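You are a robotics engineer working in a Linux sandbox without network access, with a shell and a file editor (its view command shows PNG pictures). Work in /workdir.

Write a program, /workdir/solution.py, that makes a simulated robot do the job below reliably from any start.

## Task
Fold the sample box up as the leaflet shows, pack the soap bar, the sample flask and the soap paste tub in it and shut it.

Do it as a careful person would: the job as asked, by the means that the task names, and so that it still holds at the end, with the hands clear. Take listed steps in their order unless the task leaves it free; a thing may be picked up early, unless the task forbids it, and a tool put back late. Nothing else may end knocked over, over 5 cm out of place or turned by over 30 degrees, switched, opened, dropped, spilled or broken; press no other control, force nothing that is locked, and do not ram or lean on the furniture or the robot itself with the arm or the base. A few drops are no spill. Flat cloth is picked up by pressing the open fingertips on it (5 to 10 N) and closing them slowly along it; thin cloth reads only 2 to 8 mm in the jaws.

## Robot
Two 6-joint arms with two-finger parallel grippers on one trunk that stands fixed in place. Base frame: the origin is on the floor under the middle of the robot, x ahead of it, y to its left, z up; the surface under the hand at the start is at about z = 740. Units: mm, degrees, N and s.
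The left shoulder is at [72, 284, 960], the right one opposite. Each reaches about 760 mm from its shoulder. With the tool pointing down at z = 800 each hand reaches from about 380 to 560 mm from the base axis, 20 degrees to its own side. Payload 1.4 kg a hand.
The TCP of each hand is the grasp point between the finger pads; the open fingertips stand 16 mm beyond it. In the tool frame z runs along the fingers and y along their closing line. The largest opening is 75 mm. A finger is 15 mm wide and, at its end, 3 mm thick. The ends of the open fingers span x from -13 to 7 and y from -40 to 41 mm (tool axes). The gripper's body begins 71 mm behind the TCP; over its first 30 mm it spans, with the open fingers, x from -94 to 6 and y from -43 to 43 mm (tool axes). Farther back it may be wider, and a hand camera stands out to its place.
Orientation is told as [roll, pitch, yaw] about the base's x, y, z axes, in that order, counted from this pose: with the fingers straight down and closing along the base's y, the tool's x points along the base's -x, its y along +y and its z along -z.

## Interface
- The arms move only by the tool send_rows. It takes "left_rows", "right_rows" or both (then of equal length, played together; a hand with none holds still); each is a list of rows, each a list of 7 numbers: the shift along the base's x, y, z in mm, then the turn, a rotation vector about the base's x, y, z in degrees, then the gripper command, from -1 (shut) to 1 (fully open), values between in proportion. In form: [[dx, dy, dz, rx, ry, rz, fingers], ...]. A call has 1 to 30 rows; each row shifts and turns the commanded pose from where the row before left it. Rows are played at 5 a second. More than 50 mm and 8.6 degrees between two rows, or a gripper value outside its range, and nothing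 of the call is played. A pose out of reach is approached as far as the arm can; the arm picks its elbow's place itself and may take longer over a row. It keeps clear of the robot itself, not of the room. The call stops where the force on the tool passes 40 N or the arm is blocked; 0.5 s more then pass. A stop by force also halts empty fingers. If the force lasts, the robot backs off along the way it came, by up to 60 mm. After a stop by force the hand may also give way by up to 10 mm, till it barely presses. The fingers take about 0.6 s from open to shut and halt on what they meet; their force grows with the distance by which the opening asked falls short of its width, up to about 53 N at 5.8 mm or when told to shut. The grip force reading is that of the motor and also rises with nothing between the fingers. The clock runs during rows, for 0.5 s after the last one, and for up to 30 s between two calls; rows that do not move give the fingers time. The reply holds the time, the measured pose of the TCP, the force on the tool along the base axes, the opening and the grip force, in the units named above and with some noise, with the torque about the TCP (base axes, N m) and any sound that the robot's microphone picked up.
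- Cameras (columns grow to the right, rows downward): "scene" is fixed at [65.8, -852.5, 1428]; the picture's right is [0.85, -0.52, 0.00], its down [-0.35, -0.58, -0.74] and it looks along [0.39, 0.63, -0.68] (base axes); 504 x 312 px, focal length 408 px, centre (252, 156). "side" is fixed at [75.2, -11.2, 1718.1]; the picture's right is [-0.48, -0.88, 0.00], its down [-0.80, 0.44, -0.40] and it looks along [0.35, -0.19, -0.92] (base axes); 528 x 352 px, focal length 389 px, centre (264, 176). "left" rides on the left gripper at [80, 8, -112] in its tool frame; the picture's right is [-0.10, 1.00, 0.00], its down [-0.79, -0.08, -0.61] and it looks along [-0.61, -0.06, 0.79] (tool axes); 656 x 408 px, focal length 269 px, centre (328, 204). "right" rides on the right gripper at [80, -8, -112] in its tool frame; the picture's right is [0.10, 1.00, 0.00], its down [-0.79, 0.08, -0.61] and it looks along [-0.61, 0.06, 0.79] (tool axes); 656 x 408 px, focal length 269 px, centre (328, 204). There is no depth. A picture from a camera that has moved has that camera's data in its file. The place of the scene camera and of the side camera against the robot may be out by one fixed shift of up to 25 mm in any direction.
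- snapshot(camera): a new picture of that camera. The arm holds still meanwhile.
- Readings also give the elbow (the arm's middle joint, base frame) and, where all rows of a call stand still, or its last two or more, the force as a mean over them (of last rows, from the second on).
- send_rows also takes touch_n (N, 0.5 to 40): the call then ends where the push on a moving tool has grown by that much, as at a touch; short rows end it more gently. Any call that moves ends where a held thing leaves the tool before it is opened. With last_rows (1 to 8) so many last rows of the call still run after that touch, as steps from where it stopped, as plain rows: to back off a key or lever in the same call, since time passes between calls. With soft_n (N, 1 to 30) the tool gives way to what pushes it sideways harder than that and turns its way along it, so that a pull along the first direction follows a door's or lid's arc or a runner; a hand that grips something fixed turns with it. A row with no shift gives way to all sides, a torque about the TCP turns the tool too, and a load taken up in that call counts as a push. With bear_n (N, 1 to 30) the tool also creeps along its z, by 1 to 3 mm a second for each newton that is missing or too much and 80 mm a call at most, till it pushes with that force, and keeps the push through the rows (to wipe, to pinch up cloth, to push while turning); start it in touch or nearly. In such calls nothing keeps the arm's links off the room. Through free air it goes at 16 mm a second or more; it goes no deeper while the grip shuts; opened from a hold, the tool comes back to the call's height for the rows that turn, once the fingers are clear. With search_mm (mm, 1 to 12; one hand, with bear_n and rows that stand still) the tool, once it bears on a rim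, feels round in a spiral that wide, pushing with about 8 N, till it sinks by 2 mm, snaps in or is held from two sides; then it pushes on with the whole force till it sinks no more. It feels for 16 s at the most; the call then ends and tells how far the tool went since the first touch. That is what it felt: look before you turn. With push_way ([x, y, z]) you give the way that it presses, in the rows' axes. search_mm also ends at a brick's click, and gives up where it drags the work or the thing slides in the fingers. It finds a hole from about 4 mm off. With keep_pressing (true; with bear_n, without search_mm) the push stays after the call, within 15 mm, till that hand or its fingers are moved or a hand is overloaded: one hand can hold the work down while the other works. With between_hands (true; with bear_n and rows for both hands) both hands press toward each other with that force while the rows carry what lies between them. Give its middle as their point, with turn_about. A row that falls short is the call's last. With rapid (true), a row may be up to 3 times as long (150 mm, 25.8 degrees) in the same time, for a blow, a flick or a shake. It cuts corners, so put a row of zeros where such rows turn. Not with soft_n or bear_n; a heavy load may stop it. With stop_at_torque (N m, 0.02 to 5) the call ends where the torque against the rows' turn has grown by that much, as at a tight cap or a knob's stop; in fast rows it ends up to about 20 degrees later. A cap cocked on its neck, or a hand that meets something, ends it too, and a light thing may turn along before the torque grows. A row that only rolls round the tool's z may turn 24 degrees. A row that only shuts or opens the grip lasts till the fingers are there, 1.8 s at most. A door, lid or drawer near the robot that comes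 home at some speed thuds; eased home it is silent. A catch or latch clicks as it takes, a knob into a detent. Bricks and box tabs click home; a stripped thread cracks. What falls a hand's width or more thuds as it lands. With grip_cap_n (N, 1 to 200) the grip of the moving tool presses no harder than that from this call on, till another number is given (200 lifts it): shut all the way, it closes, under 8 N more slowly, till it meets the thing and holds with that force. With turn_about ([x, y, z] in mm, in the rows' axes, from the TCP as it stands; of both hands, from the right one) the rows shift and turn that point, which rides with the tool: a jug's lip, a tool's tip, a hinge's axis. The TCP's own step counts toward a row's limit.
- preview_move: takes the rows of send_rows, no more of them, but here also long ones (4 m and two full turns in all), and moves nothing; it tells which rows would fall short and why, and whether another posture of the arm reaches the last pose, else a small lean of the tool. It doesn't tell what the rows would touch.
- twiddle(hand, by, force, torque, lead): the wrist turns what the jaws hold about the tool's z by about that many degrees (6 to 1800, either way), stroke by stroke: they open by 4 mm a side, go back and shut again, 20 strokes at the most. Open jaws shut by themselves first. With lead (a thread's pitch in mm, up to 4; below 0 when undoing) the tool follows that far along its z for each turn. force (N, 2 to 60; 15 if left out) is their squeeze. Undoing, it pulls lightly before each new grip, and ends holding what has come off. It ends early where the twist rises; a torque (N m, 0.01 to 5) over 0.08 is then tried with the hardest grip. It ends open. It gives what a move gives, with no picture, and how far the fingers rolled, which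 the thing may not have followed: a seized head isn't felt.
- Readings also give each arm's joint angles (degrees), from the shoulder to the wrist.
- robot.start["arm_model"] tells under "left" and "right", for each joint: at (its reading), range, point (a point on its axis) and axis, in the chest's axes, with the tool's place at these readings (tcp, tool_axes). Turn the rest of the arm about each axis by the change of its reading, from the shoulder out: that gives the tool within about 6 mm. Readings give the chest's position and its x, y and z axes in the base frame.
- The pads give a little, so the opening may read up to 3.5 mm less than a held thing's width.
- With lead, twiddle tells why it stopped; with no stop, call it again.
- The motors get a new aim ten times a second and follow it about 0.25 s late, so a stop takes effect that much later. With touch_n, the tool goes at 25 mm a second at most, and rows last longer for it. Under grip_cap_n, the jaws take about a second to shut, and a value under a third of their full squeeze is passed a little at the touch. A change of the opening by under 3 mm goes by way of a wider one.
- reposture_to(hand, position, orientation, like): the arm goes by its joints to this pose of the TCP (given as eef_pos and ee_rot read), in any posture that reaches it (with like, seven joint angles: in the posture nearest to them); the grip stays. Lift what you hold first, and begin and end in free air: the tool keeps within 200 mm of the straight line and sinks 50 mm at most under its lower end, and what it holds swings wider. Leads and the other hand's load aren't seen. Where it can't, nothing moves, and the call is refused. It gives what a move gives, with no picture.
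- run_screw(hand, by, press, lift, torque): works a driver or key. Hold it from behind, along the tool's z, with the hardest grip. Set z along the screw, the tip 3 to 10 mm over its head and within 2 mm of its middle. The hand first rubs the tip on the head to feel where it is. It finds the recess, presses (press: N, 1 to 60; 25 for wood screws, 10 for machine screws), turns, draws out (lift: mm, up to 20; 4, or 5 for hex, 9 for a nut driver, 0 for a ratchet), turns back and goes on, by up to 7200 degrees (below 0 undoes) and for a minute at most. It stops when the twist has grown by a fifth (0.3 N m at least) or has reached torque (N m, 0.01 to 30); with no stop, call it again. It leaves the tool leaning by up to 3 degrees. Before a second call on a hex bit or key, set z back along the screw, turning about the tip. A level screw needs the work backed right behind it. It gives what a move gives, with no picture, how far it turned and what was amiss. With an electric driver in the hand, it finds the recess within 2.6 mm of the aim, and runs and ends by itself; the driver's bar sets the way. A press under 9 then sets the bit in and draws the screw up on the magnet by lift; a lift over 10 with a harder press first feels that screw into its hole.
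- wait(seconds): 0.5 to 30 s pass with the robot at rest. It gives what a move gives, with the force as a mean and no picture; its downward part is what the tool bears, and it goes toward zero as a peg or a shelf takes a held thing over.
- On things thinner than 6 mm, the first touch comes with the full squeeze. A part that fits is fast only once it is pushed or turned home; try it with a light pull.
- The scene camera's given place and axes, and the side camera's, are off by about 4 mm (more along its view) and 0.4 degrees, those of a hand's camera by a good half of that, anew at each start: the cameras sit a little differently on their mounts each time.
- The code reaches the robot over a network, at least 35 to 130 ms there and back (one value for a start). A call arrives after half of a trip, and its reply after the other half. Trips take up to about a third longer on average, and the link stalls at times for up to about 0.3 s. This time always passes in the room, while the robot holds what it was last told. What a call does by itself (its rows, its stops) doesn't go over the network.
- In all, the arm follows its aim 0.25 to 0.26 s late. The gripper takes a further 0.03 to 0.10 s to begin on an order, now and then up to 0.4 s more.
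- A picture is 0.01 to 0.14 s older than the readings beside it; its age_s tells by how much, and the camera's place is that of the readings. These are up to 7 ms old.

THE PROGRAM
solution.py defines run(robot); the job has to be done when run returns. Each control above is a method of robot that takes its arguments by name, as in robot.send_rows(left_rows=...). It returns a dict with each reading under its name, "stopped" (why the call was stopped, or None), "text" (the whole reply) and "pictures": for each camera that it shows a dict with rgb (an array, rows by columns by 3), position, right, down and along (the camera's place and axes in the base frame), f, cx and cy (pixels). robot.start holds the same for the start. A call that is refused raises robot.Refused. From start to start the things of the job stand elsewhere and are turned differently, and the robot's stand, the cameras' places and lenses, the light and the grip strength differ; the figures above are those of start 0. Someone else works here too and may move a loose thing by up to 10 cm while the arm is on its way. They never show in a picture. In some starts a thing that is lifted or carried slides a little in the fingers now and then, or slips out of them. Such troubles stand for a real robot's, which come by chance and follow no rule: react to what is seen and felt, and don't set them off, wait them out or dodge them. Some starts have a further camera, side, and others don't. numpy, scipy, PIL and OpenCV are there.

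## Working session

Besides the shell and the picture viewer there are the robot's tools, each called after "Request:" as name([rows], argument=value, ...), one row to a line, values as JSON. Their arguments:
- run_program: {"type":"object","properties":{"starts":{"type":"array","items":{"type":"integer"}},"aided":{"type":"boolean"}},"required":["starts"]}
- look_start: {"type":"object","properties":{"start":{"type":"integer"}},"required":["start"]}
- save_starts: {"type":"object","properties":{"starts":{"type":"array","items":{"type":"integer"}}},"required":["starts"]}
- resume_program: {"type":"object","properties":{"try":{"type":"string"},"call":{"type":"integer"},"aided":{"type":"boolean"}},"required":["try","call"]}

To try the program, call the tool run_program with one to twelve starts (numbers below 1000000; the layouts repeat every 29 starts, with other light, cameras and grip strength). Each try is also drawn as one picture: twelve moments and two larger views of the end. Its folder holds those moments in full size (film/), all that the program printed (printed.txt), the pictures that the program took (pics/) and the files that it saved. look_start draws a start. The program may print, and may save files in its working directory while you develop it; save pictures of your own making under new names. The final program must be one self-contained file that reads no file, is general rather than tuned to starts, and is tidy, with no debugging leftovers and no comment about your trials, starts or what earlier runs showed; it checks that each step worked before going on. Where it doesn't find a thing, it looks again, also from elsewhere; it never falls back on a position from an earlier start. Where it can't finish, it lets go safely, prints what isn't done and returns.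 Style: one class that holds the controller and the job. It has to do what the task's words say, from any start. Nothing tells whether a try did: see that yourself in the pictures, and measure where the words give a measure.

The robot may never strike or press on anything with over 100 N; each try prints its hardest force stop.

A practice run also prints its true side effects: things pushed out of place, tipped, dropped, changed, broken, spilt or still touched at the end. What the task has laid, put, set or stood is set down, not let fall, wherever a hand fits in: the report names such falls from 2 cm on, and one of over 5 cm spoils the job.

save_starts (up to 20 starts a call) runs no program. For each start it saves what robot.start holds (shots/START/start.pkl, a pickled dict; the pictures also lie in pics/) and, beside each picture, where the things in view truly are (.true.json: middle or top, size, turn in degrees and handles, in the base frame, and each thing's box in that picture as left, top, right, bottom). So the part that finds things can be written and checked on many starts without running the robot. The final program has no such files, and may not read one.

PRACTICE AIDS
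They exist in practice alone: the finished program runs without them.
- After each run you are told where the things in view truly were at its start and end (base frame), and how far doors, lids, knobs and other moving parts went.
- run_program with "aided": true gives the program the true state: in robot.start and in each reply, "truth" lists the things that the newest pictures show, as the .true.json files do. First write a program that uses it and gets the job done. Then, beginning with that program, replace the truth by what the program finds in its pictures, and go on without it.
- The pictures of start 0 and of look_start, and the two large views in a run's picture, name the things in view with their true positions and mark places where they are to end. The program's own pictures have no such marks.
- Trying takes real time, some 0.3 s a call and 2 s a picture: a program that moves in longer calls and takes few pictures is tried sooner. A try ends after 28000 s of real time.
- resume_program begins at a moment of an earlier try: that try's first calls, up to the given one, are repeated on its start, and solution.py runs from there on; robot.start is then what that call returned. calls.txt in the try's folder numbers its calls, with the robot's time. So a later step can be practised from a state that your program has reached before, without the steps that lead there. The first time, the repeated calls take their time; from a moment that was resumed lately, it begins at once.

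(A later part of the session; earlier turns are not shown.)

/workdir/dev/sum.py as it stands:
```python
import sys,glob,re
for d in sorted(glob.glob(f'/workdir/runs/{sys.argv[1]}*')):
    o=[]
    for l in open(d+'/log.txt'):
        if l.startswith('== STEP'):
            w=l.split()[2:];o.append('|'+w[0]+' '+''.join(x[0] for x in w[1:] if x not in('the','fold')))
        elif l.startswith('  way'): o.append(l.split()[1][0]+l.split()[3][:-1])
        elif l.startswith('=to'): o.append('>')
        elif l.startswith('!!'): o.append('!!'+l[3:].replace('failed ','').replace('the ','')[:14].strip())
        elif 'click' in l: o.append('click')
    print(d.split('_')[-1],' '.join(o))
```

```bash
cd /workdir; ls src dev; wc -l src/*; python3 dev/sum.py 087 | head -150
```

```text
dev:
a1.py
a2.py
a3.py
a4.py
a5.py
a6.py
a7.py
a8.py
a9.py
all.py
blk.py
build.py
devtail.py
dry.py
e1.py
e10.py
e11.py
e2.py
e3.py
e4.py
e5.py
e6.py
e7.py
e8.py
e9.py
ears.py
f0.py
f1.py
f2.py
f3.py
f4.py
f5.py
f6.py
f7.py
fing.py
fing2.py
fit0.py
flow.py
fr.py
front_across.txt
front_face.txt
front_tilt.txt
fs
g1.py
g2.py
g3.py
geo0.py
h1.py
h2.py
h3.py
h4.py
h5.py
h6.py
h7.py
h8.py
k
kin.py
kin0.py
l
l1.py
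lay.py
lib.py
lib0.py
lift2.py
lifts.py
mont.py
mv.py
old_stick.txt
pl.py
s1.py
s2.py
s3.py
s4.py
s5.py
s6.py
src_ctx3
src_ctx5
src_ctx7
src_ctx8
src_ctx9a
src_optA
st
sub.py
sum.py
tables.pkl
true.pkl
v.py
v1.py
v2.py
v3.py
v4.py
v5.py
v6.py
vdata.py
z.py

src:
00_head.py
03_vision.py
04_box.py
04s_samples.py
05_strokes.py
08_class.py
10_motion.py
20_calib.py
25_track.py
30_plan.py
40_fold.py
45_front.py
47_pack.py
48_lid.py
60_job.py
90_run.py
   315 src/00_head.py
    67 src/03_vision.py
   174 src/04_box.py
    43 src/04s_samples.py
    88 src/05_strokes.py
     3 src/08_class.py
   162 src/10_motion.py
   197 src/20_calib.py
   105 src/25_track.py
   134 src/30_plan.py
   204 src/40_fold.py
    78 src/45_front.py
    93 src/47_pack.py
   133 src/48_lid.py
   155 src/60_job.py
     4 src/90_run.py
  1955 total
start30 |1 rsu l0.7 |2 lsu l0.9 |3 lfei |4 rfei |5 rfei |6 lbei r0.8 > r3.5 l0.4 |7 lbei |8 rbei |9 rbei > r2.6 l1.0 |10 ciw > r1.7 |11 rfwo > r4.6 l4.0 click |12 llwu > l3.6 |13 llwi l2.5 !!it is not wher |14 llwi > l2.3 |15 rlwu l0.9 |16 rlwi l1.0 |17 lfi > l1.8 |18 bwu > l5.6 r2.6 |19 psf r0.8 |20 psb r2.1 |21 psb r1.0 |22 psb l1.6 !!it is not wher |23 psb l0.7 !!it is not wher
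start31 |1 rsu l1.4 |2 lsu > l2.2 |3 lfei > r3.3 l0.4 |4 lfei |5 lfei > r1.4 l0.0 |6 rfei !!arm could not |7 rfei |8 rfei !!box is not whe |9 rfei !!card is not be |10 rfei !!box is not whe
start32 |1 rsu l1.6 !!card slipped o |2 rsu l1.4 |3 lsu l2.4 |4 lfei > r0.7 l0.0 |5 lfei |6 rfei > r2.2 l0.0 |7 rfei |8 lbei |9 rbei |10 rbei |11 ciw > > l2.2 !!card slipped o |12 ciw l2.4 |13 rfwo > r5.1 l1.2 !!inner wall did |14 rfwo r4.4 l1.8 !!inner wall did |15 rfwo r4.6 l1.4 !!inner wall did |16 rfwo r3.7 l1.4 !!inner wall did
start33 |1 rsu r1.1 !!card slipped o |2 rsu r1.2 |3 lsu r2.9 |4 lfei |5 rfei |6 lbei |7 rbei > l2.9 r1.0 |8 rbei |9 ciw r2.1 |10 rfwo r2.1 l1.1 click |11 llwu > r2.3 !!card slipped o |12 llwu r2.4 |13 llwi r2.1 |14 rlwu r2.7 !!card slipped o |15 rlwu > r2.1 |16 rlwi r2.0 |17 lfi l0.5 |18 bwu r2.7 l1.4 |19 psf r1.6 |20 psb r0.3 |21 pspt r0.9 |22 sl l1.6 r0.0
start35 |1 rsu l0.5 |2 lsu > l1.2 |3 lfei |4 rfei |5 rfei |6 rfei !!leeway left 0 |7 lbei |8 rbei |9 rbei > r1.6 l0.2 |10 ciw > r3.3 !!vision obs 4s |11 rfwo l5.1 > l7.5 r2.8 !!inner wall did |12 rfwo > l4.2 r3.2 !!inner wall did |13 rfwo > l4.1 r2.2 !!inner wall did |14 rfwo l3.7 r2.4 !!inner wall did
start37 |1 rsu l2.5 |2 lsu > l2.5 |3 lfei |4 rfei |5 rfei |6 rfei |7 rfei |8 lbei r0.6 > r4.2 l0.6 |9 lbei > r3.2 l2.0 |10 rbei |11 rbei r-0.5 > l3.6 r-0.0 |12 ciw > r2.0 !!vision obs 8s |13 rfwo r0.2 > r4.9 l2.9 click |14 llwu > l3.3 |15 llwi > l2.7 |16 rlwu l1.4 |17 rlwi l1.6 |18 lfi > l1.6 |19 bwu > l4.9 r3.6 |20 psf r2.0 |21 psf r0.5 |22 psb r0.9 |23 pspt l3.5 |24 sl > l2.7 r0.1
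start41 |1 rsu l0.9 !!card slipped o |2 lsu !!no arm can get |3 lsu !!no arm can get |4 rsu l0.4 |5 lsu > l1.9 |6 lfei !!arm could not |7 lfei > l3.4 r2.0 |8 lfei > r1.6 l-0.1 |9 rfei |10 rfei |11 rsu l3.1 |12 rfei |13 rfei |14 lsu > l2.0
start47 |1 lsu l0.1 |2 rsu l0.4 |3 lfei |4 rfei > l1.5 r0.4 |5 rfei |6 lbei |7 lbei |8 rbei |9 rbei |10 ciw > r2.4 |11 rfwo r2.0 > l6.2 r3.9 !!inner wall did |12 rfwo > l4.2 r3.4 !!inner wall did |13 lsu > r2.3 |14 lsu r1.2 |15 lsu r2.2
start48 |1 rsu l1.4 |2 lsu l2.2 |3 lfei |4 rfei |5 rfei |6 lbei |7 lbei |8 lbei > r1.2 l-0.1 |9 rbei |10 ciw > r2.3 !!card slipped o |11 ciw > r2.7 !!vision obs 8s |12 rfwo > l5.2 r0.6 click |13 llwu > r1.1 |14 llwi r0.9 |15 rlwu > > > r2.3 |16 rlwi r3.1 |17 lfi > l4.0 !!card slipped o |18 lfi > r2.0 |19 bwu > l3.2 r2.3 |20 psf !!no arm can get |21 psf !!no arm can get |22 psf !!no arm can get |23 psf !!no arm can get
start52 |1 rsu l0.9 |2 lsu > l0.9 |3 lfei > r3.1 l0.4 |4 lfei |5 lfei > r1.1 l-0.2 |6 rfei |7 rfei !!arm could not |8 rfei |9 rfei |10 rsu > l1.9 |11 rfei
start54 |1 rsu l1.1 |2 lsu l1.8 |3 lfei |4 rfei |5 rfei |6 lbei l0.7 > r2.8 l1.0 |7 lbei > r2.8 l3.0 !!arm was stoppe |8 lbei !!arm was stoppe |9 lbei !!arm was stoppe |10 lbei !!arm was stoppe
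start68 |1 rsu l0.8 |2 lsu l2.6 |3 lfei |4 rfei |5 rfei |6 lbei > l1.4 r1.4 |7 lbei |8 lbei > l3.4 r2.1 |9 rbei |10 ciw > l2.6 |11 rbei |12 rfwo > r5.0 l1.5 !!inner wall did |13 rsu l2.5 |14 rbei |15 rfwo > r5.0 l1.6 !!inner wall did |16 rsu l2.1 |17 rbei !!box is not whe |18 rfwo r4.8 l1.3 !!inner wall did |19 rfwo r4.6 l0.9 !!inner wall did
```

```bash
cd /workdir; cat src/00_head.py src/05_strokes.py src/08_class.py src/10_motion.py
```

```text
"""Folds the sample box, packs the three soap samples in it and shuts it."""
from collections import Counter
from contextlib import suppress
from functools import partial
from types import SimpleNamespace

import cv2
import numpy as np
from scipy.optimize import least_squares
from scipy.sparse.csgraph import dijkstra
from scipy.spatial import cKDTree
from scipy.spatial.transform import Rotation

HANDS = ("left", "right")
SIGN = {"left": 1, "right": -1}
OTHER = {"left": "right", "right": "left"}
EX, EY, EZ = np.eye(3)
DOWN = np.diag([-1.0, 1.0, -1.0, 1.0])
TABLE = 740.0
CARD = 2.8
TIP = 16.0
HOLD = 20.0
STEADY = 12.0
PRESS = 23.0
BITE = 14.0
FORK, WIDE_FORK = 46.0, 74.0
TUCK = 110.0
LONGEST_LEAD = 116.0
FREE = np.zeros(3)
RAIL = np.array([-94.0, 0, -82])
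STIFFNESS = np.array([80.0, 80, 80, 10, 10, 10])
FRICTION = np.array([0.43, 0.66, 0.88, 0.97, 0.78, 0.75])
LOAD_FRICTION = np.array([0, 0.073, 0, 0, 0, 0])
SAG = np.array([0, 0.025, 0.02, 0, 1.1, 0])
JOINT_RANGE = np.array([[-148, 173], [-88, 118], [2, 175], [-88, 88], [2, 178], [-118, 118]], float)
LINKS = ((20, 0, 0), (0, 0, 264), (245, 0, 60), (74, 0, 0), (0, 0, 0), (166.3 + TIP, 0, -44))
BODY = [(np.eye(4), (-50, -450, 790), (182, 450, 875)), (np.eye(4), (0, -45, 0), (105, 45, 1800)),
        (np.eye(4), (0, 240, 860), (120, 360, 1010)), (np.eye(4), (0, -360, 860), (120, -240, 1010))]
REST = np.array([-10.0, -12, 95, 80, 90, 0])
FINGER_BALLS = np.array([(-6, 12, -66, 13), (-45, 12, -68, 12), (-84, 12, -78, 12), (-2, 6, -38, 8), (-17, 5, -36, 7),
                         (-33, 5, -45, 7), (-22, 2, -26, 4), (-62, 8, -70, 10)], float)
HAND_BALLS = np.array([(x, y, -89, 14) for x in (-11, -47, -83) for y in (-32, 0, 32)]
                      + [(-44, 0, z, 30) for z in (-120, -150, -182)] + [(30, 0, -137, 12), (84, 0, -134, 22)], float)
ARM_BALLS = {1: np.array([(0, 0, z, 42) for z in (140, 200, 264)], float),
             2: np.array([(x, 0, 60, 36) for x in (60, 110, 155, 200, 245)], float),
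             3: np.array([(74, 0, 72, 40), (35, 0, 25, 32)], float)}

CELL, MAP = 7, 170
# The free part of the mat, from the middle of the leaflet; x points to the wall behind it.
MAT = np.array([(100, -545), (100, -210), (-96, -210), (-96, 210), (100, 210), (100, 535), (-450, 535), (-450, -545)], float)
# Each panel: its parent, the middle of its crease, the way it lies from there, its half length and its width.
PANELS = {
    "left side": ("floor", (-91.5, 0), 180, 78.2, 49), "right side": ("floor", (91.5, 0), 0, 78.2, 49),
    "left front ear": ("left side", (-115.8, -78.2), -90, 22.7, 58.8),
    "right front ear": ("right side", (115.8, -78.2), -90, 22.7, 58.8),
    "left back ear": ("left side", (-115.8, 78.2), 90, 22.7, 55.3),
    "right back ear": ("right side", (115.8, 78.2), 90, 22.7, 55.3),
    "front wall": ("floor", (0, -81.5), -90, 90.5, 49.1), "wall top": ("front wall", (0, -130.6), -90, 87, 6.8),
    "inner wall": ("wall top", (0, -137.4), -90, 87, 45.8), "back wall": ("floor", (0, 81.5), 90, 90.5, 49),
    "lid": ("back wall", (0, 130.5), 90, 87, 152.9), "lid flap": ("lid", (0, 283.4), 90, 80, 40.1),
    "left lid wing": ("lid", (-87, 207), 180, 69, 39), "right lid wing": ("lid", (87, 207), 0, 69, 39)}
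SIDES, EARS, WINGS = (tuple(name for name in PANELS if kind in name) for kind in ("side", "ear", "wing"))
FRONT = ("front wall", "wall top", "inner wall", "left front ear", "right front ear")
LID = ("back wall", "lid", "lid flap", "left lid wing", "right lid wing")
# Each sample: its size, the places across the box that it may take, and its place along the box.
SAMPLES = {"sample flask": ((100, 42, 21), (-18, 0, 18), 44), "soap bar": ((78, 50, 22), (-33, 33), -18),
           "soap paste tub": ((55, 55, 21), (-44, 44, -40, 40), -20)}
# The colours of each sample: a hue, how far it may be off, and the least saturation.
HUES = {"sample flask": ((210, 22, 0.5), (355, 12, 0.5)), "soap bar": ((130, 25, 0.45),), "soap paste tub": ((22, 11, 0.45),)}
# Half of the flat blank's outline, from the middle of its floor; the lid lies toward +y.
OUTLINE = np.array([
    (0, -183.2), (32.5, -183.2), (34.5, -186.2), (66.5, -186.2), (68.5, -183.2), (87, -183.2), (87, -138),
    (np.nan, np.nan), (93, -137), (129, -137), (138.5, -115), (138.5, -78.2), (140.5, -78.2), (140.5, 78.2),
    (138.5, 78.2), (138.5, 109), (128.7, 133.5), (93, 133.5), (np.nan, np.nan), (93.9, 137.9), (101.5, 142.7),
    (109, 150.7), (115, 159.3), (120.5, 169.5), (126, 183), (126, 261.4), (87, 276), (np.nan, np.nan),
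    (80.4, 283.4), (71, 323.5), (0, 323.5)])
BLANK = np.array([corner for corner in np.r_[OUTLINE, OUTLINE[::-1] * (-1, 1)] if np.isfinite(corner[0])], np.float32)
# Silhouette of one open finger as its hand's camera sees it, from the TCP in tool axes.
FINGER = np.array([
    (6, 61.4, -59.2), (6, 61.5, -51.7), (6, 52.1, -28.9), (6, 44.7, -11.2), (6, 40.1, 15), (6, 37.5, 15.6),
    (-5.2, 37.5, 16), (-19.1, 37.5, 0.2), (-35.7, 37.5, -25.2)])


def unit(v):
    v = np.asarray(v, float)
    return v / np.maximum(np.linalg.norm(v, axis=-1, keepdims=True), 1e-9)


def turn(axis, degrees):
    """Pose, or poses, turned about a unit axis through the origin."""
    x, y, z = axis
    cross = np.array([[0, -z, y, 0], [z, 0, -x, 0], [-y, x, 0, 0], [0, 0, 0, 0]])
    angle = np.radians(np.asarray(degrees, float))[..., None, None]
    return np.eye(4) + np.sin(angle) * cross + (1 - np.cos(angle)) * (cross @ cross)


def frame(rotation=np.eye(3), origin=(0, 0, 0)):
    pose = np.eye(4)
    pose[:3, :3], pose[:3, 3] = rotation[:3, :3], origin
    return pose


def shift(x, y, z):
    pose = np.tile(np.eye(4), np.broadcast(x, y, z).shape + (1, 1))
    pose[..., 0, 3], pose[..., 1, 3], pose[..., 2, 3] = x, y, z
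    return pose


def grid(*ranges):
    """All combinations of the ranges' values, as one flat array for each range."""
    return [part.ravel().astype(float) for part in np.meshgrid(*ranges, indexing="ij")]


COMPASS = turn(EZ, np.arange(5, 360, 10))[:, :3, 0]


def inverse(pose):
    return np.linalg.inv(pose)


def carry(pose, points):
    """A point or a row of points, taken along by a pose or by each of many poses."""
    points = np.asarray(points, float)
    origin = pose[..., :3, 3] if points.ndim == 1 else pose[..., None, :3, 3]
    return points @ np.swapaxes(pose[..., :3, :3], -1, -2) + origin


def gap(start, end):
    """Shift and rotation vector (degrees) that lead from one pose to another."""
    spin = Rotation.from_matrix(end[:3, :3] @ start[:3, :3].T).as_rotvec(degrees=True)
    return np.r_[end[:3, 3] - start[:3, 3], spin]


def nudge(pose, step):
    """The pose after a shift and a turn about its own origin."""
    angle = np.linalg.norm(step[3:])
    return frame(turn(unit(step[3:]), angle) @ pose, pose[:3, 3] + step[:3])


def on_table(x, y, yaw):
    return shift(x, y, TABLE) @ turn(EZ, yaw)


def heading(pose):
    return np.degrees(np.arctan2(pose[1, 0], pose[0, 0]))


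def joint_axes(hand):
    return -SIGN[hand] * EZ, EY, EY, EY, SIGN[hand] * EZ, -SIGN[hand] * EX


def links(hand, q):
    """Poses of an arm's six links, each from its joint, and last that of the fingertips."""
    pose, poses = shift(60, 300 * SIGN[hand], 960), []
    for axis, angle, link in zip(joint_axes(hand), np.moveaxis(q - (0, 0, 90, 0, 90, 0), -1, 0), LINKS):
        poses.append(pose @ turn(axis, angle))
        pose = poses[-1] @ shift(*link)
    return poses + [pose @ turn(EY, 90)]


def forward(hand, q):
    return links(hand, q)[-1]


def joints_for(hand, pose):
    """Joint angles for fingertip poses; out of reach, the elbow comes out under its range."""
    side = SIGN[hand]
    x, y, z = np.moveaxis(carry(pose, (-44, 0, -166.3 - TIP)) - (60, 300 * side, 960), -1, 0)
    yaw = np.arctan2(y, x)
    local = turn(EZ, -np.degrees(yaw)) @ pose
    pitch = (np.arctan2(-local[..., 2, 2], local[..., 0, 2]) + np.pi / 2) % (2 * np.pi) - np.pi / 2
    swing = np.arcsin(np.clip(local[..., 1, 2], -1, 1))
    out, up = np.hypot(x, y) - 20 - 74 * np.cos(pitch), z + 74 * np.sin(pitch)
    upper, fore = 264.0, np.hypot(245, 60)
    cosine = (out ** 2 + up ** 2 - upper ** 2 - fore ** 2) / (2 * upper * fore)
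    bend = np.arccos(np.clip(cosine, -1, 1)) - np.arccosh(np.maximum(cosine, 1))
    shoulder = np.arctan2(out, up) - np.arctan2(fore * np.sin(bend), upper + fore * np.cos(bend))
    elbow = bend + np.arctan2(60, 245)
    rest = turn(EZ, -np.degrees(swing)) @ turn(EY, -np.degrees(pitch)) @ local
    return np.degrees(np.stack([-side * yaw, shoulder, elbow, pitch - shoulder - elbow + np.pi / 2,
                                np.pi / 2 + side * swing, -side * np.arctan2(rest[..., 2, 1], rest[..., 1, 1])], -1))


def leeway(q):
    """Degrees left to the nearest joint limit or to the stretched elbow."""
    return np.minimum(np.minimum(q - JOINT_RANGE[:, 0], JOINT_RANGE[:, 1] - q).min(-1), (q[..., 2] - 24) / 2)


def joint_torque(hand, poses, point, force):
    """Torque in N m on each joint from a force at a point."""
    return np.stack([(np.cross(pose[..., :3, :3] @ axis, point - pose[..., :3, 3]) * force).sum(-1)
                     for pose, axis in zip(poses, joint_axes(hand))], -1) / 1000


def lead_for(hand, q, force, at=FREE):
    """How far the command has to lead the joints to push with a force, and the share of it that they are given."""
    poses = links(hand, q)
    lead = np.degrees(joint_torque(hand, poses, carry(poses[6], at), force) / STIFFNESS)
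    share = LONGEST_LEAD / np.maximum(np.linalg.norm(carry(forward(hand, q + lead) - poses[6], -TIP * EZ), axis=-1), LONGEST_LEAD)
    return lead * share[..., None], share


def weight_torque(hand, q):
    """Rough torque of the arm's own weight on each joint."""
    poses = links(hand, q)
    points = np.array(poses)[:, :3, 3]
    centres = (points[1] + points[2]) / 2, (points[2] + points[3]) / 2, points[4], points[4] + 70 * poses[6][:3, 2]
    return sum(joint_torque(hand, poses, centre, -weight * EZ) * (np.arange(6) <= link)
               for link, centre, weight in zip((1, 2, 3, 4), centres, (13.7, 9.8, 7.8, 6.9)))


def hand_balls(tip, width):
    """Balls (centre, radius) that cover a gripper and its camera, but for the ends of the fingers."""
    fingers = [carry(tip @ shift(0, side * width / 2, 0), FINGER_BALLS[:, :3] * (1, side, 1)) for side in (1, -1)]
    return (np.concatenate(fingers + [carry(tip, HAND_BALLS[:, :3])], -2),
            np.r_[FINGER_BALLS[:, 3], FINGER_BALLS[:, 3], HAND_BALLS[:, 3]])


def tip_balls(tip, width):
    """Balls that cover the ends of the fingers."""
    ends = [carry(tip @ shift(0, side * (width / 2 + 1), 0), [(2, 0, -4), (-5, 0, -6), (2, 0, -16), (-14, 0, -16)]) for side in (1, -1)]
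    return np.concatenate(ends, -2), np.full(8, 4)


def arm_balls(hand, q, width):
    poses = links(hand, q)
    parts = [hand_balls(poses[6], width)] + [(carry(poses[link], balls[:, :3]), balls[:, 3]) for link, balls in ARM_BALLS.items()]
    return np.concatenate([centres for centres, _ in parts], -2), np.concatenate([radii for _, radii in parts])


def block_distance(points, block):
    """Distance of points from a block, given as its pose with its lowest and highest corner."""
    pose, low, high = block
    local = (points - pose[:3, 3]) @ pose[:3, :3]
    beyond = np.maximum(low - local, local - high)
    return np.linalg.norm(np.maximum(beyond, 0), axis=-1) + np.minimum(beyond.max(-1), 0)


def sample_block(name, pose):
    return pose, *np.outer((-0.5, 0.5), SAMPLES[name][0])


def clearance(balls, blocks):
    """Least distance between a set of balls, or each of many sets, and some blocks."""
    centres, radii = balls
    return np.min([(block_distance(centres, block) - radii).min(-1) for block in blocks], 0, initial=999)


def ball_distance(balls, others):
    """Least distance between each set of balls and one other set."""
    (centres, radii), (points, sizes) = balls, others
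    squares = (centres ** 2).sum(-1)[..., None] - 2 * centres @ points.T + (points ** 2).sum(-1)
    return (np.sqrt(np.abs(squares)) - radii[:, None] - sizes).min((-1, -2))


def tightness(spare, ample):
    """What it costs to have less room to spare than is ample."""
    return 4 * np.clip(1 - spare / ample, 0, 1) ** 3 + 99 * (spare < 0)


def flat_crease(name):
    """A crease's frame on the flat blank: x along it, y toward its panel, z up."""
    _, middle, way, _, _ = PANELS[name]
    return shift(*middle, CARD / 2) @ turn(EZ, way - 90)


def rest_angle(bend):
    """The angle to which a crease springs back after it was bent so far."""
    return 0.6 * bend - 1


def folded(angles):
    """For each panel, the pose that takes it from the flat blank to where the folds put it."""
    poses = {"floor": np.eye(4)}
    for name, (parent, *_) in PANELS.items():
        poses[name] = poses[parent] @ flat_crease(name) @ turn(EX, angles[name]) @ inverse(flat_crease(name))
    return poses


def project(view, camera, points):
    """Pixels of points as a camera at the given pose sees them."""
    local = (points - camera[:3, 3]) @ camera[:3, :3]
    return local[..., :2] / np.maximum(local[..., 2:], 1) * view["f"] + (view["cx"] - 0.5, view["cy"] - 0.5)


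def unproject(view, camera, pixels, height):
    """Points at a height that the pixels show."""
    flat = (np.asarray(pixels, float) - (view["cx"] - 0.5, view["cy"] - 0.5)) / view["f"]
    rays = flat @ camera[:3, :2].T + camera[:3, 2]
    return camera[:3, 3] + rays * (height - camera[2, 3]) / np.minimum(rays[..., 2:], -1e-3)


def sample(image, pixels, outside=np.nan):
    grid = np.asarray(pixels, np.float32).reshape(-1, pixels.shape[-2], 2)
    values = cv2.remap(image, grid, None, cv2.INTER_LINEAR, borderValue=(outside,) * 3)
    return values.reshape(pixels.shape[:-1] + image.shape[2:])


def edge_points(corners, spacing):
    """Points along the lines that join some corners on the blank's upper face, each with its outward normal."""
    points = []
    for a, b in zip(corners, corners[1:]):
        length = np.linalg.norm(b - a)
        if length > 6:
            way, count = (b - a) / length, max(1, int(length / spacing))
            for along in (np.arange(count) + 0.5) / count * (length - 2) + 1:
                points.append([(*(a + along * way), CARD), (way[1], -way[0], 0)])
    return np.array(points)


def outline_points(spacing):
    half = edge_points(OUTLINE, spacing)
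    return np.r_[half, half * (-1, 1, 1)]


def make_stroke(bases, base_costs, grips, keys, touches=(), alone=0, sweep=(FREE,)):
    """What a hand has to do: for one base and one grip, its fingertips pass base @ key @ grip for all keys.

    A key is a pose, an opening and a push in the base's axes; grips come with their costs, and may change from key to key.
    At the last keys, as many as alone says, the other hand is no longer in the way. The card passes the points of the sweep.
    """
    poses, widths, pushes = (np.array(part, float) for part in zip(*keys))
    return SimpleNamespace(bases=np.array(bases), base_costs=np.array(base_costs), grips=grips[0].reshape(len(grips[0]), -1, 4, 4),
                           grip_costs=grips[1], keys=poses, widths=widths, pushes=pushes, touches=touches, sweep=np.array(sweep),
                           shared=np.arange(len(keys)) < len(keys) - alone)


def jaw_grips(pitches=range(-40, 41, 10)):
    """Hands that point down and close along y, pitched about that line."""
    pitch, flip = grid(pitches, (0, 180))
    return shift(0, 0, 5.5 * np.abs(np.sin(np.radians(pitch)))) @ turn(EY, pitch) @ turn(EZ, flip) @ DOWN, (pitch / 30) ** 2


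def sample_grips(size, askew):
    """Jaws across a sample, from the middle of its underside; askew, also off its middle and off its axes."""
    oblong, offsets = size[0] > size[1], np.linspace(-1, 1, 5) * (size[0] / 2 - 13) * askew
    yaws = range(0, 180, 15) if not oblong else (-30, -15, 0, 15, 30) if askew else (0,)
    pitches = np.outer((-1, 1), (0, 10, 20, 30, 40, 45 * askew, 50))
    x, yaw, roll, pitch, flip = grid(np.unique(offsets), yaws, range(-10, 11, 10 - 5 * askew), np.unique(pitches), (0, 180))
    grips = turn(EZ, yaw * (1 - oblong)) @ shift(x, 0, 12 + 0.55 * np.abs(roll)) @ turn(EZ, yaw * oblong)
    grips = grips @ turn(EX, roll) @ turn(EY, pitch) @ turn(EZ, flip) @ DOWN @ shift(0, 0, 7)
    firm = np.linalg.norm(grips[:, :2, 3], axis=1) < size[0] / 2 - (9 if oblong else 16)
    return grips[firm], ((pitch / 45) ** 2 + (roll / 9) ** 2 + (4.5 * x / size[0]) ** 2 + (yaw / 20) ** 2 * oblong)[firm]


def stick_grips(leans, yaws=range(0, 360, 45)):
    """Shut hands that point down or lean in any direction."""
    lean, way, yaw = grid(leans, range(0, 360, 30), yaws)
    keep = (lean > 0) | (way == 0)
    return (turn(EZ, way) @ turn(EY, lean) @ turn(EZ, yaw - way) @ DOWN)[keep], (lean[keep] / 40) ** 2


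def tip_corner(pose, direction):
    """The corner of the shut fingertips that stands out farthest in a direction."""
    return pose[..., :3, 3] + (pose[..., :3, :3] * (np.clip(5 * (direction @ pose[..., :3, :3]), -1, 1) * (5.5, 3, 0))[..., None, :]).sum(-1)


def on_corner(grips):
    return shift(*-tip_corner(grips, -EZ).T) @ grips


def hold_stroke(places=(0, 35), force=HOLD):
    """Pressing the shut fingertips on flat card, at one of some places along the box."""
    x, y = grid((-45, 0, 45), places)
    grips, costs = stick_grips((0, 20, 40, 55), range(0, 360, 60))
    return make_stroke(shift(x, y, CARD), (x / 100) ** 2, (on_corner(grips), costs), [(np.eye(4), 0, -force * EZ)])


def lift_pose(tilt, width, height=0):
    """Jaws across a panel, tilted about the fingertip that stands in its crease."""
    return shift(0, 0, height) @ turn(EX, tilt) @ shift(0, width / 2, 0)


def ajar_width(angle):
    """The opening at which upright jaws hold a panel at an angle."""
    return 2 + BITE / np.tan(np.radians(np.clip(angle, 15, 90)))


def pinch_pose(length, width):
    """Upright jaws that hold a panel between a pad on its edge and a fingertip on its face."""
    angle = np.arctan2(BITE, max(width - 2, 0))
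    return shift(0, length * np.cos(angle) + (CARD - max(width, CARD)) / 2, max(1, length * np.sin(angle) - BITE))


def view_stroke(target, distances, width=75):
    """Holding the hand's camera on a point of the box."""
    grips, _ = stick_grips((0, 20, 40), range(0, 360, 30))
    distances = np.array(distances, float)
    grips = grips[:, None] @ shift(0.42 * distances - 80, 0, 128 - 0.91 * distances)
    grips = grips.reshape(-1, 4, 4)
    costs = 5 * (1 + grips[:, 2, :3] @ (-0.42, 0, 0.91))
    high = grips[:, 2, 3] + target[2] - width / 2 * np.abs(grips[:, 2, 1]) > 45
    return make_stroke([shift(*target)], [0], (grips[high], costs[high]), [(np.eye(4), width, FREE)])


def furniture(table, margin):
    """The leaflet, two walls and the things on the next table, as blocks."""
    board = table @ shift(-96, 0, 0) @ turn(EY, 36)
    blocks = [(board, (0, -212, 0), (20, 212, 330)), (board, (0, -170, 0), (200, 170, 330)), (table, (100, -999, -700), (999, 999, 999)),
              (table, (-999, 535, -700), (999, 999, 999)), (table, (-380, -999, -700), (999, -565, 170))]
    return [(pose, np.subtract(low, margin), np.add(high, margin)) for pose, low, high in blocks]


class BoxPacker:
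    """The controller of both arms and the job that they do."""

    def __init__(self, robot):
        self.robot = robot
        self.reading = robot.start
        self.box = None
        self.sightings = []
        self.angles = dict.fromkeys(PANELS, 0.0)
        self.room = []
        self.items = {}
        self.overbent = {}
        self.clicks = 0
        self.locked = False
        self.whites = {}
        self.scene_shift = np.zeros(3)
        self.variant = 0
        self.arms = {}
        for hand in HANDS:
            side = SIGN[hand]
            right = unit((-0.0975 * side, 0.9952, 0))
            down = unit(np.cross((-0.6091, -0.0597 * side, 0.7908), right))
            q = self.read_joints(hand)
            self.arms[hand] = SimpleNamespace(
                sent=self.read_pose(hand), aim=q, width=self.reading[hand + "_width"], way=np.zeros(6),
                trim=np.zeros(6), push=np.zeros(6), last=q, play=np.zeros(6), error=np.zeros(22), stand=np.eye(4), load=np.zeros((0, 3)),
                mount=frame(np.c_[right, down, np.cross(right, down)], (79.6, 7.8 * side, -112.1 - TIP)))

    # ---- the arms

    def read_pose(self, hand):
        rotation = Rotation.from_euler("xyz", self.reading[hand + "_ee_rot"], degrees=True).as_matrix()
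        return frame(rotation, self.reading[hand + "_eef_pos"]) @ DOWN

    def read_joints(self, hand):
        return joints_for(hand, self.read_pose(hand) @ shift(0, 0, TIP))

    @staticmethod
    def error_terms(hand, q, play):
        """How an arm's zero errors, give under weight and play enter its true joint angles."""
        load = weight_torque(hand, q) - (0, 9, 5, 0, 0, 0)
        return np.c_[np.eye(6), np.diag(load)[:, 1:5], -np.diag(play)]

    def true_joints(self, hand):
        arm, q = self.arms[hand], self.read_joints(hand)
        return q + self.error_terms(hand, q, arm.play) @ arm.error[:16]

    def tip(self, hand):
        """Where the fingertips truly are."""
        return self.pose_at(hand, self.true_joints(hand))

    def aim(self, hand):
        """Where the fingertips were last sent."""
        return self.pose_at(hand, self.arms[hand].aim)

    def pose_at(self, hand, q):
        return self.arms[hand].stand @ forward(hand, q)

    def joints(self, hand, pose):
        return joints_for(hand, inverse(self.arms[hand].stand) @ pose)

    def row(self, hand, q, width, push):
        """The row that brings the true joints to q, leading each joint by its friction."""
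        arm = self.arms[hand]
        arm.way = np.clip(arm.way + (q - arm.aim) / 0.2, -1, 1)
        arm.trim = arm.trim * np.exp(-np.abs(q - arm.aim) / 3)
        arm.aim, arm.width, arm.push = q, width, push
        weight = weight_torque(hand, q)
        lead = lead_for(hand, q, push[:3], push[3:])[0] + (FRICTION + LOAD_FRICTION * weight) * arm.way - SAG * weight + arm.trim
        motor = q - self.error_terms(hand, q - arm.error[:6], arm.way) @ arm.error[:16] + lead
        motor = np.clip(motor, JOINT_RANGE[:, 0] + (1, 1, 18, 1, 1, 1), JOINT_RANGE[:, 1] - 1)
        pose = forward(hand, motor) @ shift(0, 0, -TIP)
        step = gap(arm.sent, pose)
        step /= max(1, np.linalg.norm(step[:3]) / 49.5, np.linalg.norm(step[3:]) / 8.5)
        arm.sent = nudge(arm.sent, step)
        return [*map(float, step), float(np.clip(width / 37.5 - 1, -1, 1))]

    def play(self, tracks, **options):
        """Plays lists of (joints, opening), one entry a row, for one hand or both together."""
        count = max(map(len, tracks.values()))
        for first in range(0, count, 30):
            rows = {hand + "_rows": [self.row(hand, *track[min(i, len(track) - 1)])
                                     for i in range(first, min(first + 30, count))]
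                    for hand, track in tracks.items()}
            self.note(self.robot.send_rows(**rows, **options))
            if self.reading["stopped"] or "hand out of reach" in self.reading["text"]:
                self.recover(tracks)
                return False
        return True

    def recover(self, halted):
        """Gives both arms a known command again after a stop; a hand that held still presses on as before."""
        for hand, arm in self.arms.items():
            arm.sent = self.read_pose(hand)
            try:
                self.note(self.robot.reposture_to(hand=hand, position=list(self.reading[hand + "_eef_pos"]),
                                                  orientation=list(self.reading[hand + "_ee_rot"])))
            except self.robot.Refused:
                pass
        for hand, arm in self.arms.items():
            push, arm.push = arm.push, np.zeros(6)
            arm.aim, arm.way = self.true_joints(hand), np.zeros(6)
            if hand not in halted and push[:3].any():
                self.bear(hand, push[:3])

    def note(self, reading):
        self.reading = reading
        self.clicks += sum(line.count("click") for line in reading["text"].splitlines() if "heard" in line)
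        for hand, arm in self.arms.items():
            q = self.read_joints(hand)
            moved = np.abs(q - arm.last) > 0.15
            arm.play = np.clip(arm.play + moved * (q - arm.last) / 0.2, -1, 1)
            arm.last = np.where(moved, q, arm.last)

    def track(self, hand, poses, width=None, speed=60, push=(0, 0, 0), at=FREE):
        """Rows along straight lines through fingertip poses, at a speed in mm a second.

        The push (N, at a place in the tool's axes) builds up evenly on the way.
        """
        arm = self.arms[hand]
        width, push = arm.width if width is None else width, np.r_[push, at]
        poses = [self.aim(hand), *poses]
        steps = [gap(a, b) for a, b in zip(poses, poses[1:])]
        times = np.cumsum([0] + [max(np.linalg.norm(s[:3]) * 5 / speed, np.linalg.norm(s[3:]) / min(6, speed / 8), 1e-3)
                                 for s in steps])
        count = np.ceil(max(times[-1], np.linalg.norm((push - arm.push)[:3]) / 4))
        rows = []
        for part in np.arange(1, count + 1) / count:
            i = min(np.searchsorted(times, part * times[-1]) - 1, len(steps) - 1)
            pose = nudge(poses[i], steps[i] * (part * times[-1] - times[i]) / (times[i + 1] - times[i]))
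            rows.append((self.joints(hand, pose), width, arm.push + part * (push - arm.push)))
        return rows

    def move(self, hand, *poses, width=None, speed=60, push=(0, 0, 0), at=FREE, **options):
        return self.play({hand: self.track(hand, poses or [self.aim(hand)], width, speed, push, at)}, **options)

    def bear(self, hand, push, at=FREE):
        """Builds a push up on the spot, in two calls, since a long command that moves nothing counts as a blocked arm."""
        return all(self.move(hand, push=part * push, at=at) for part in (0.6, 1))

    def swing(self, hand, stops, width):
        """Takes an arm through sets of joint angles by turning all joints evenly."""
        arm, rows = self.arms[hand], []
        for start, end in zip([arm.aim, *stops], stops):
            fine = forward(hand, np.linspace(start, end, 6))
            steps = np.array([gap(a, b) for a, b in zip(fine, fine[1:])])
            count = 5 * max(np.linalg.norm(steps[:, :3], axis=1).max() / 32, np.linalg.norm(steps[:, 3:], axis=1).max() / 7.5)
            rows += [*np.linspace(start, end, int(count) + 2)[1:], end]
        return self.play({hand: [(q, width, np.zeros(6)) for q in rows]})

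    def grip(self, hand, width, **options):
        self.play({hand: [(self.arms[hand].aim, width, self.arms[hand].push)]}, **options)

    def settle(self, hand, within=1.0, tries=3):
        """Trims the command, in free air, till the fingertips rest on their aim."""
        arm = self.arms[hand]
        for _ in range(tries):
            if np.linalg.norm(gap(self.tip(hand), self.aim(hand))[:3]) < within:
                break
            miss = arm.aim - self.true_joints(hand)
            back = miss * np.sign(arm.way) < -0.1
            arm.trim = np.where(back, -0.15 * np.sign(miss), np.clip(arm.trim + 0.8 * miss, -3, 3))
            arm.way = np.where(np.abs(miss) > 0.1, np.sign(miss), arm.way)
            self.play({hand: [(arm.aim, arm.width, arm.push)] * 2})
```

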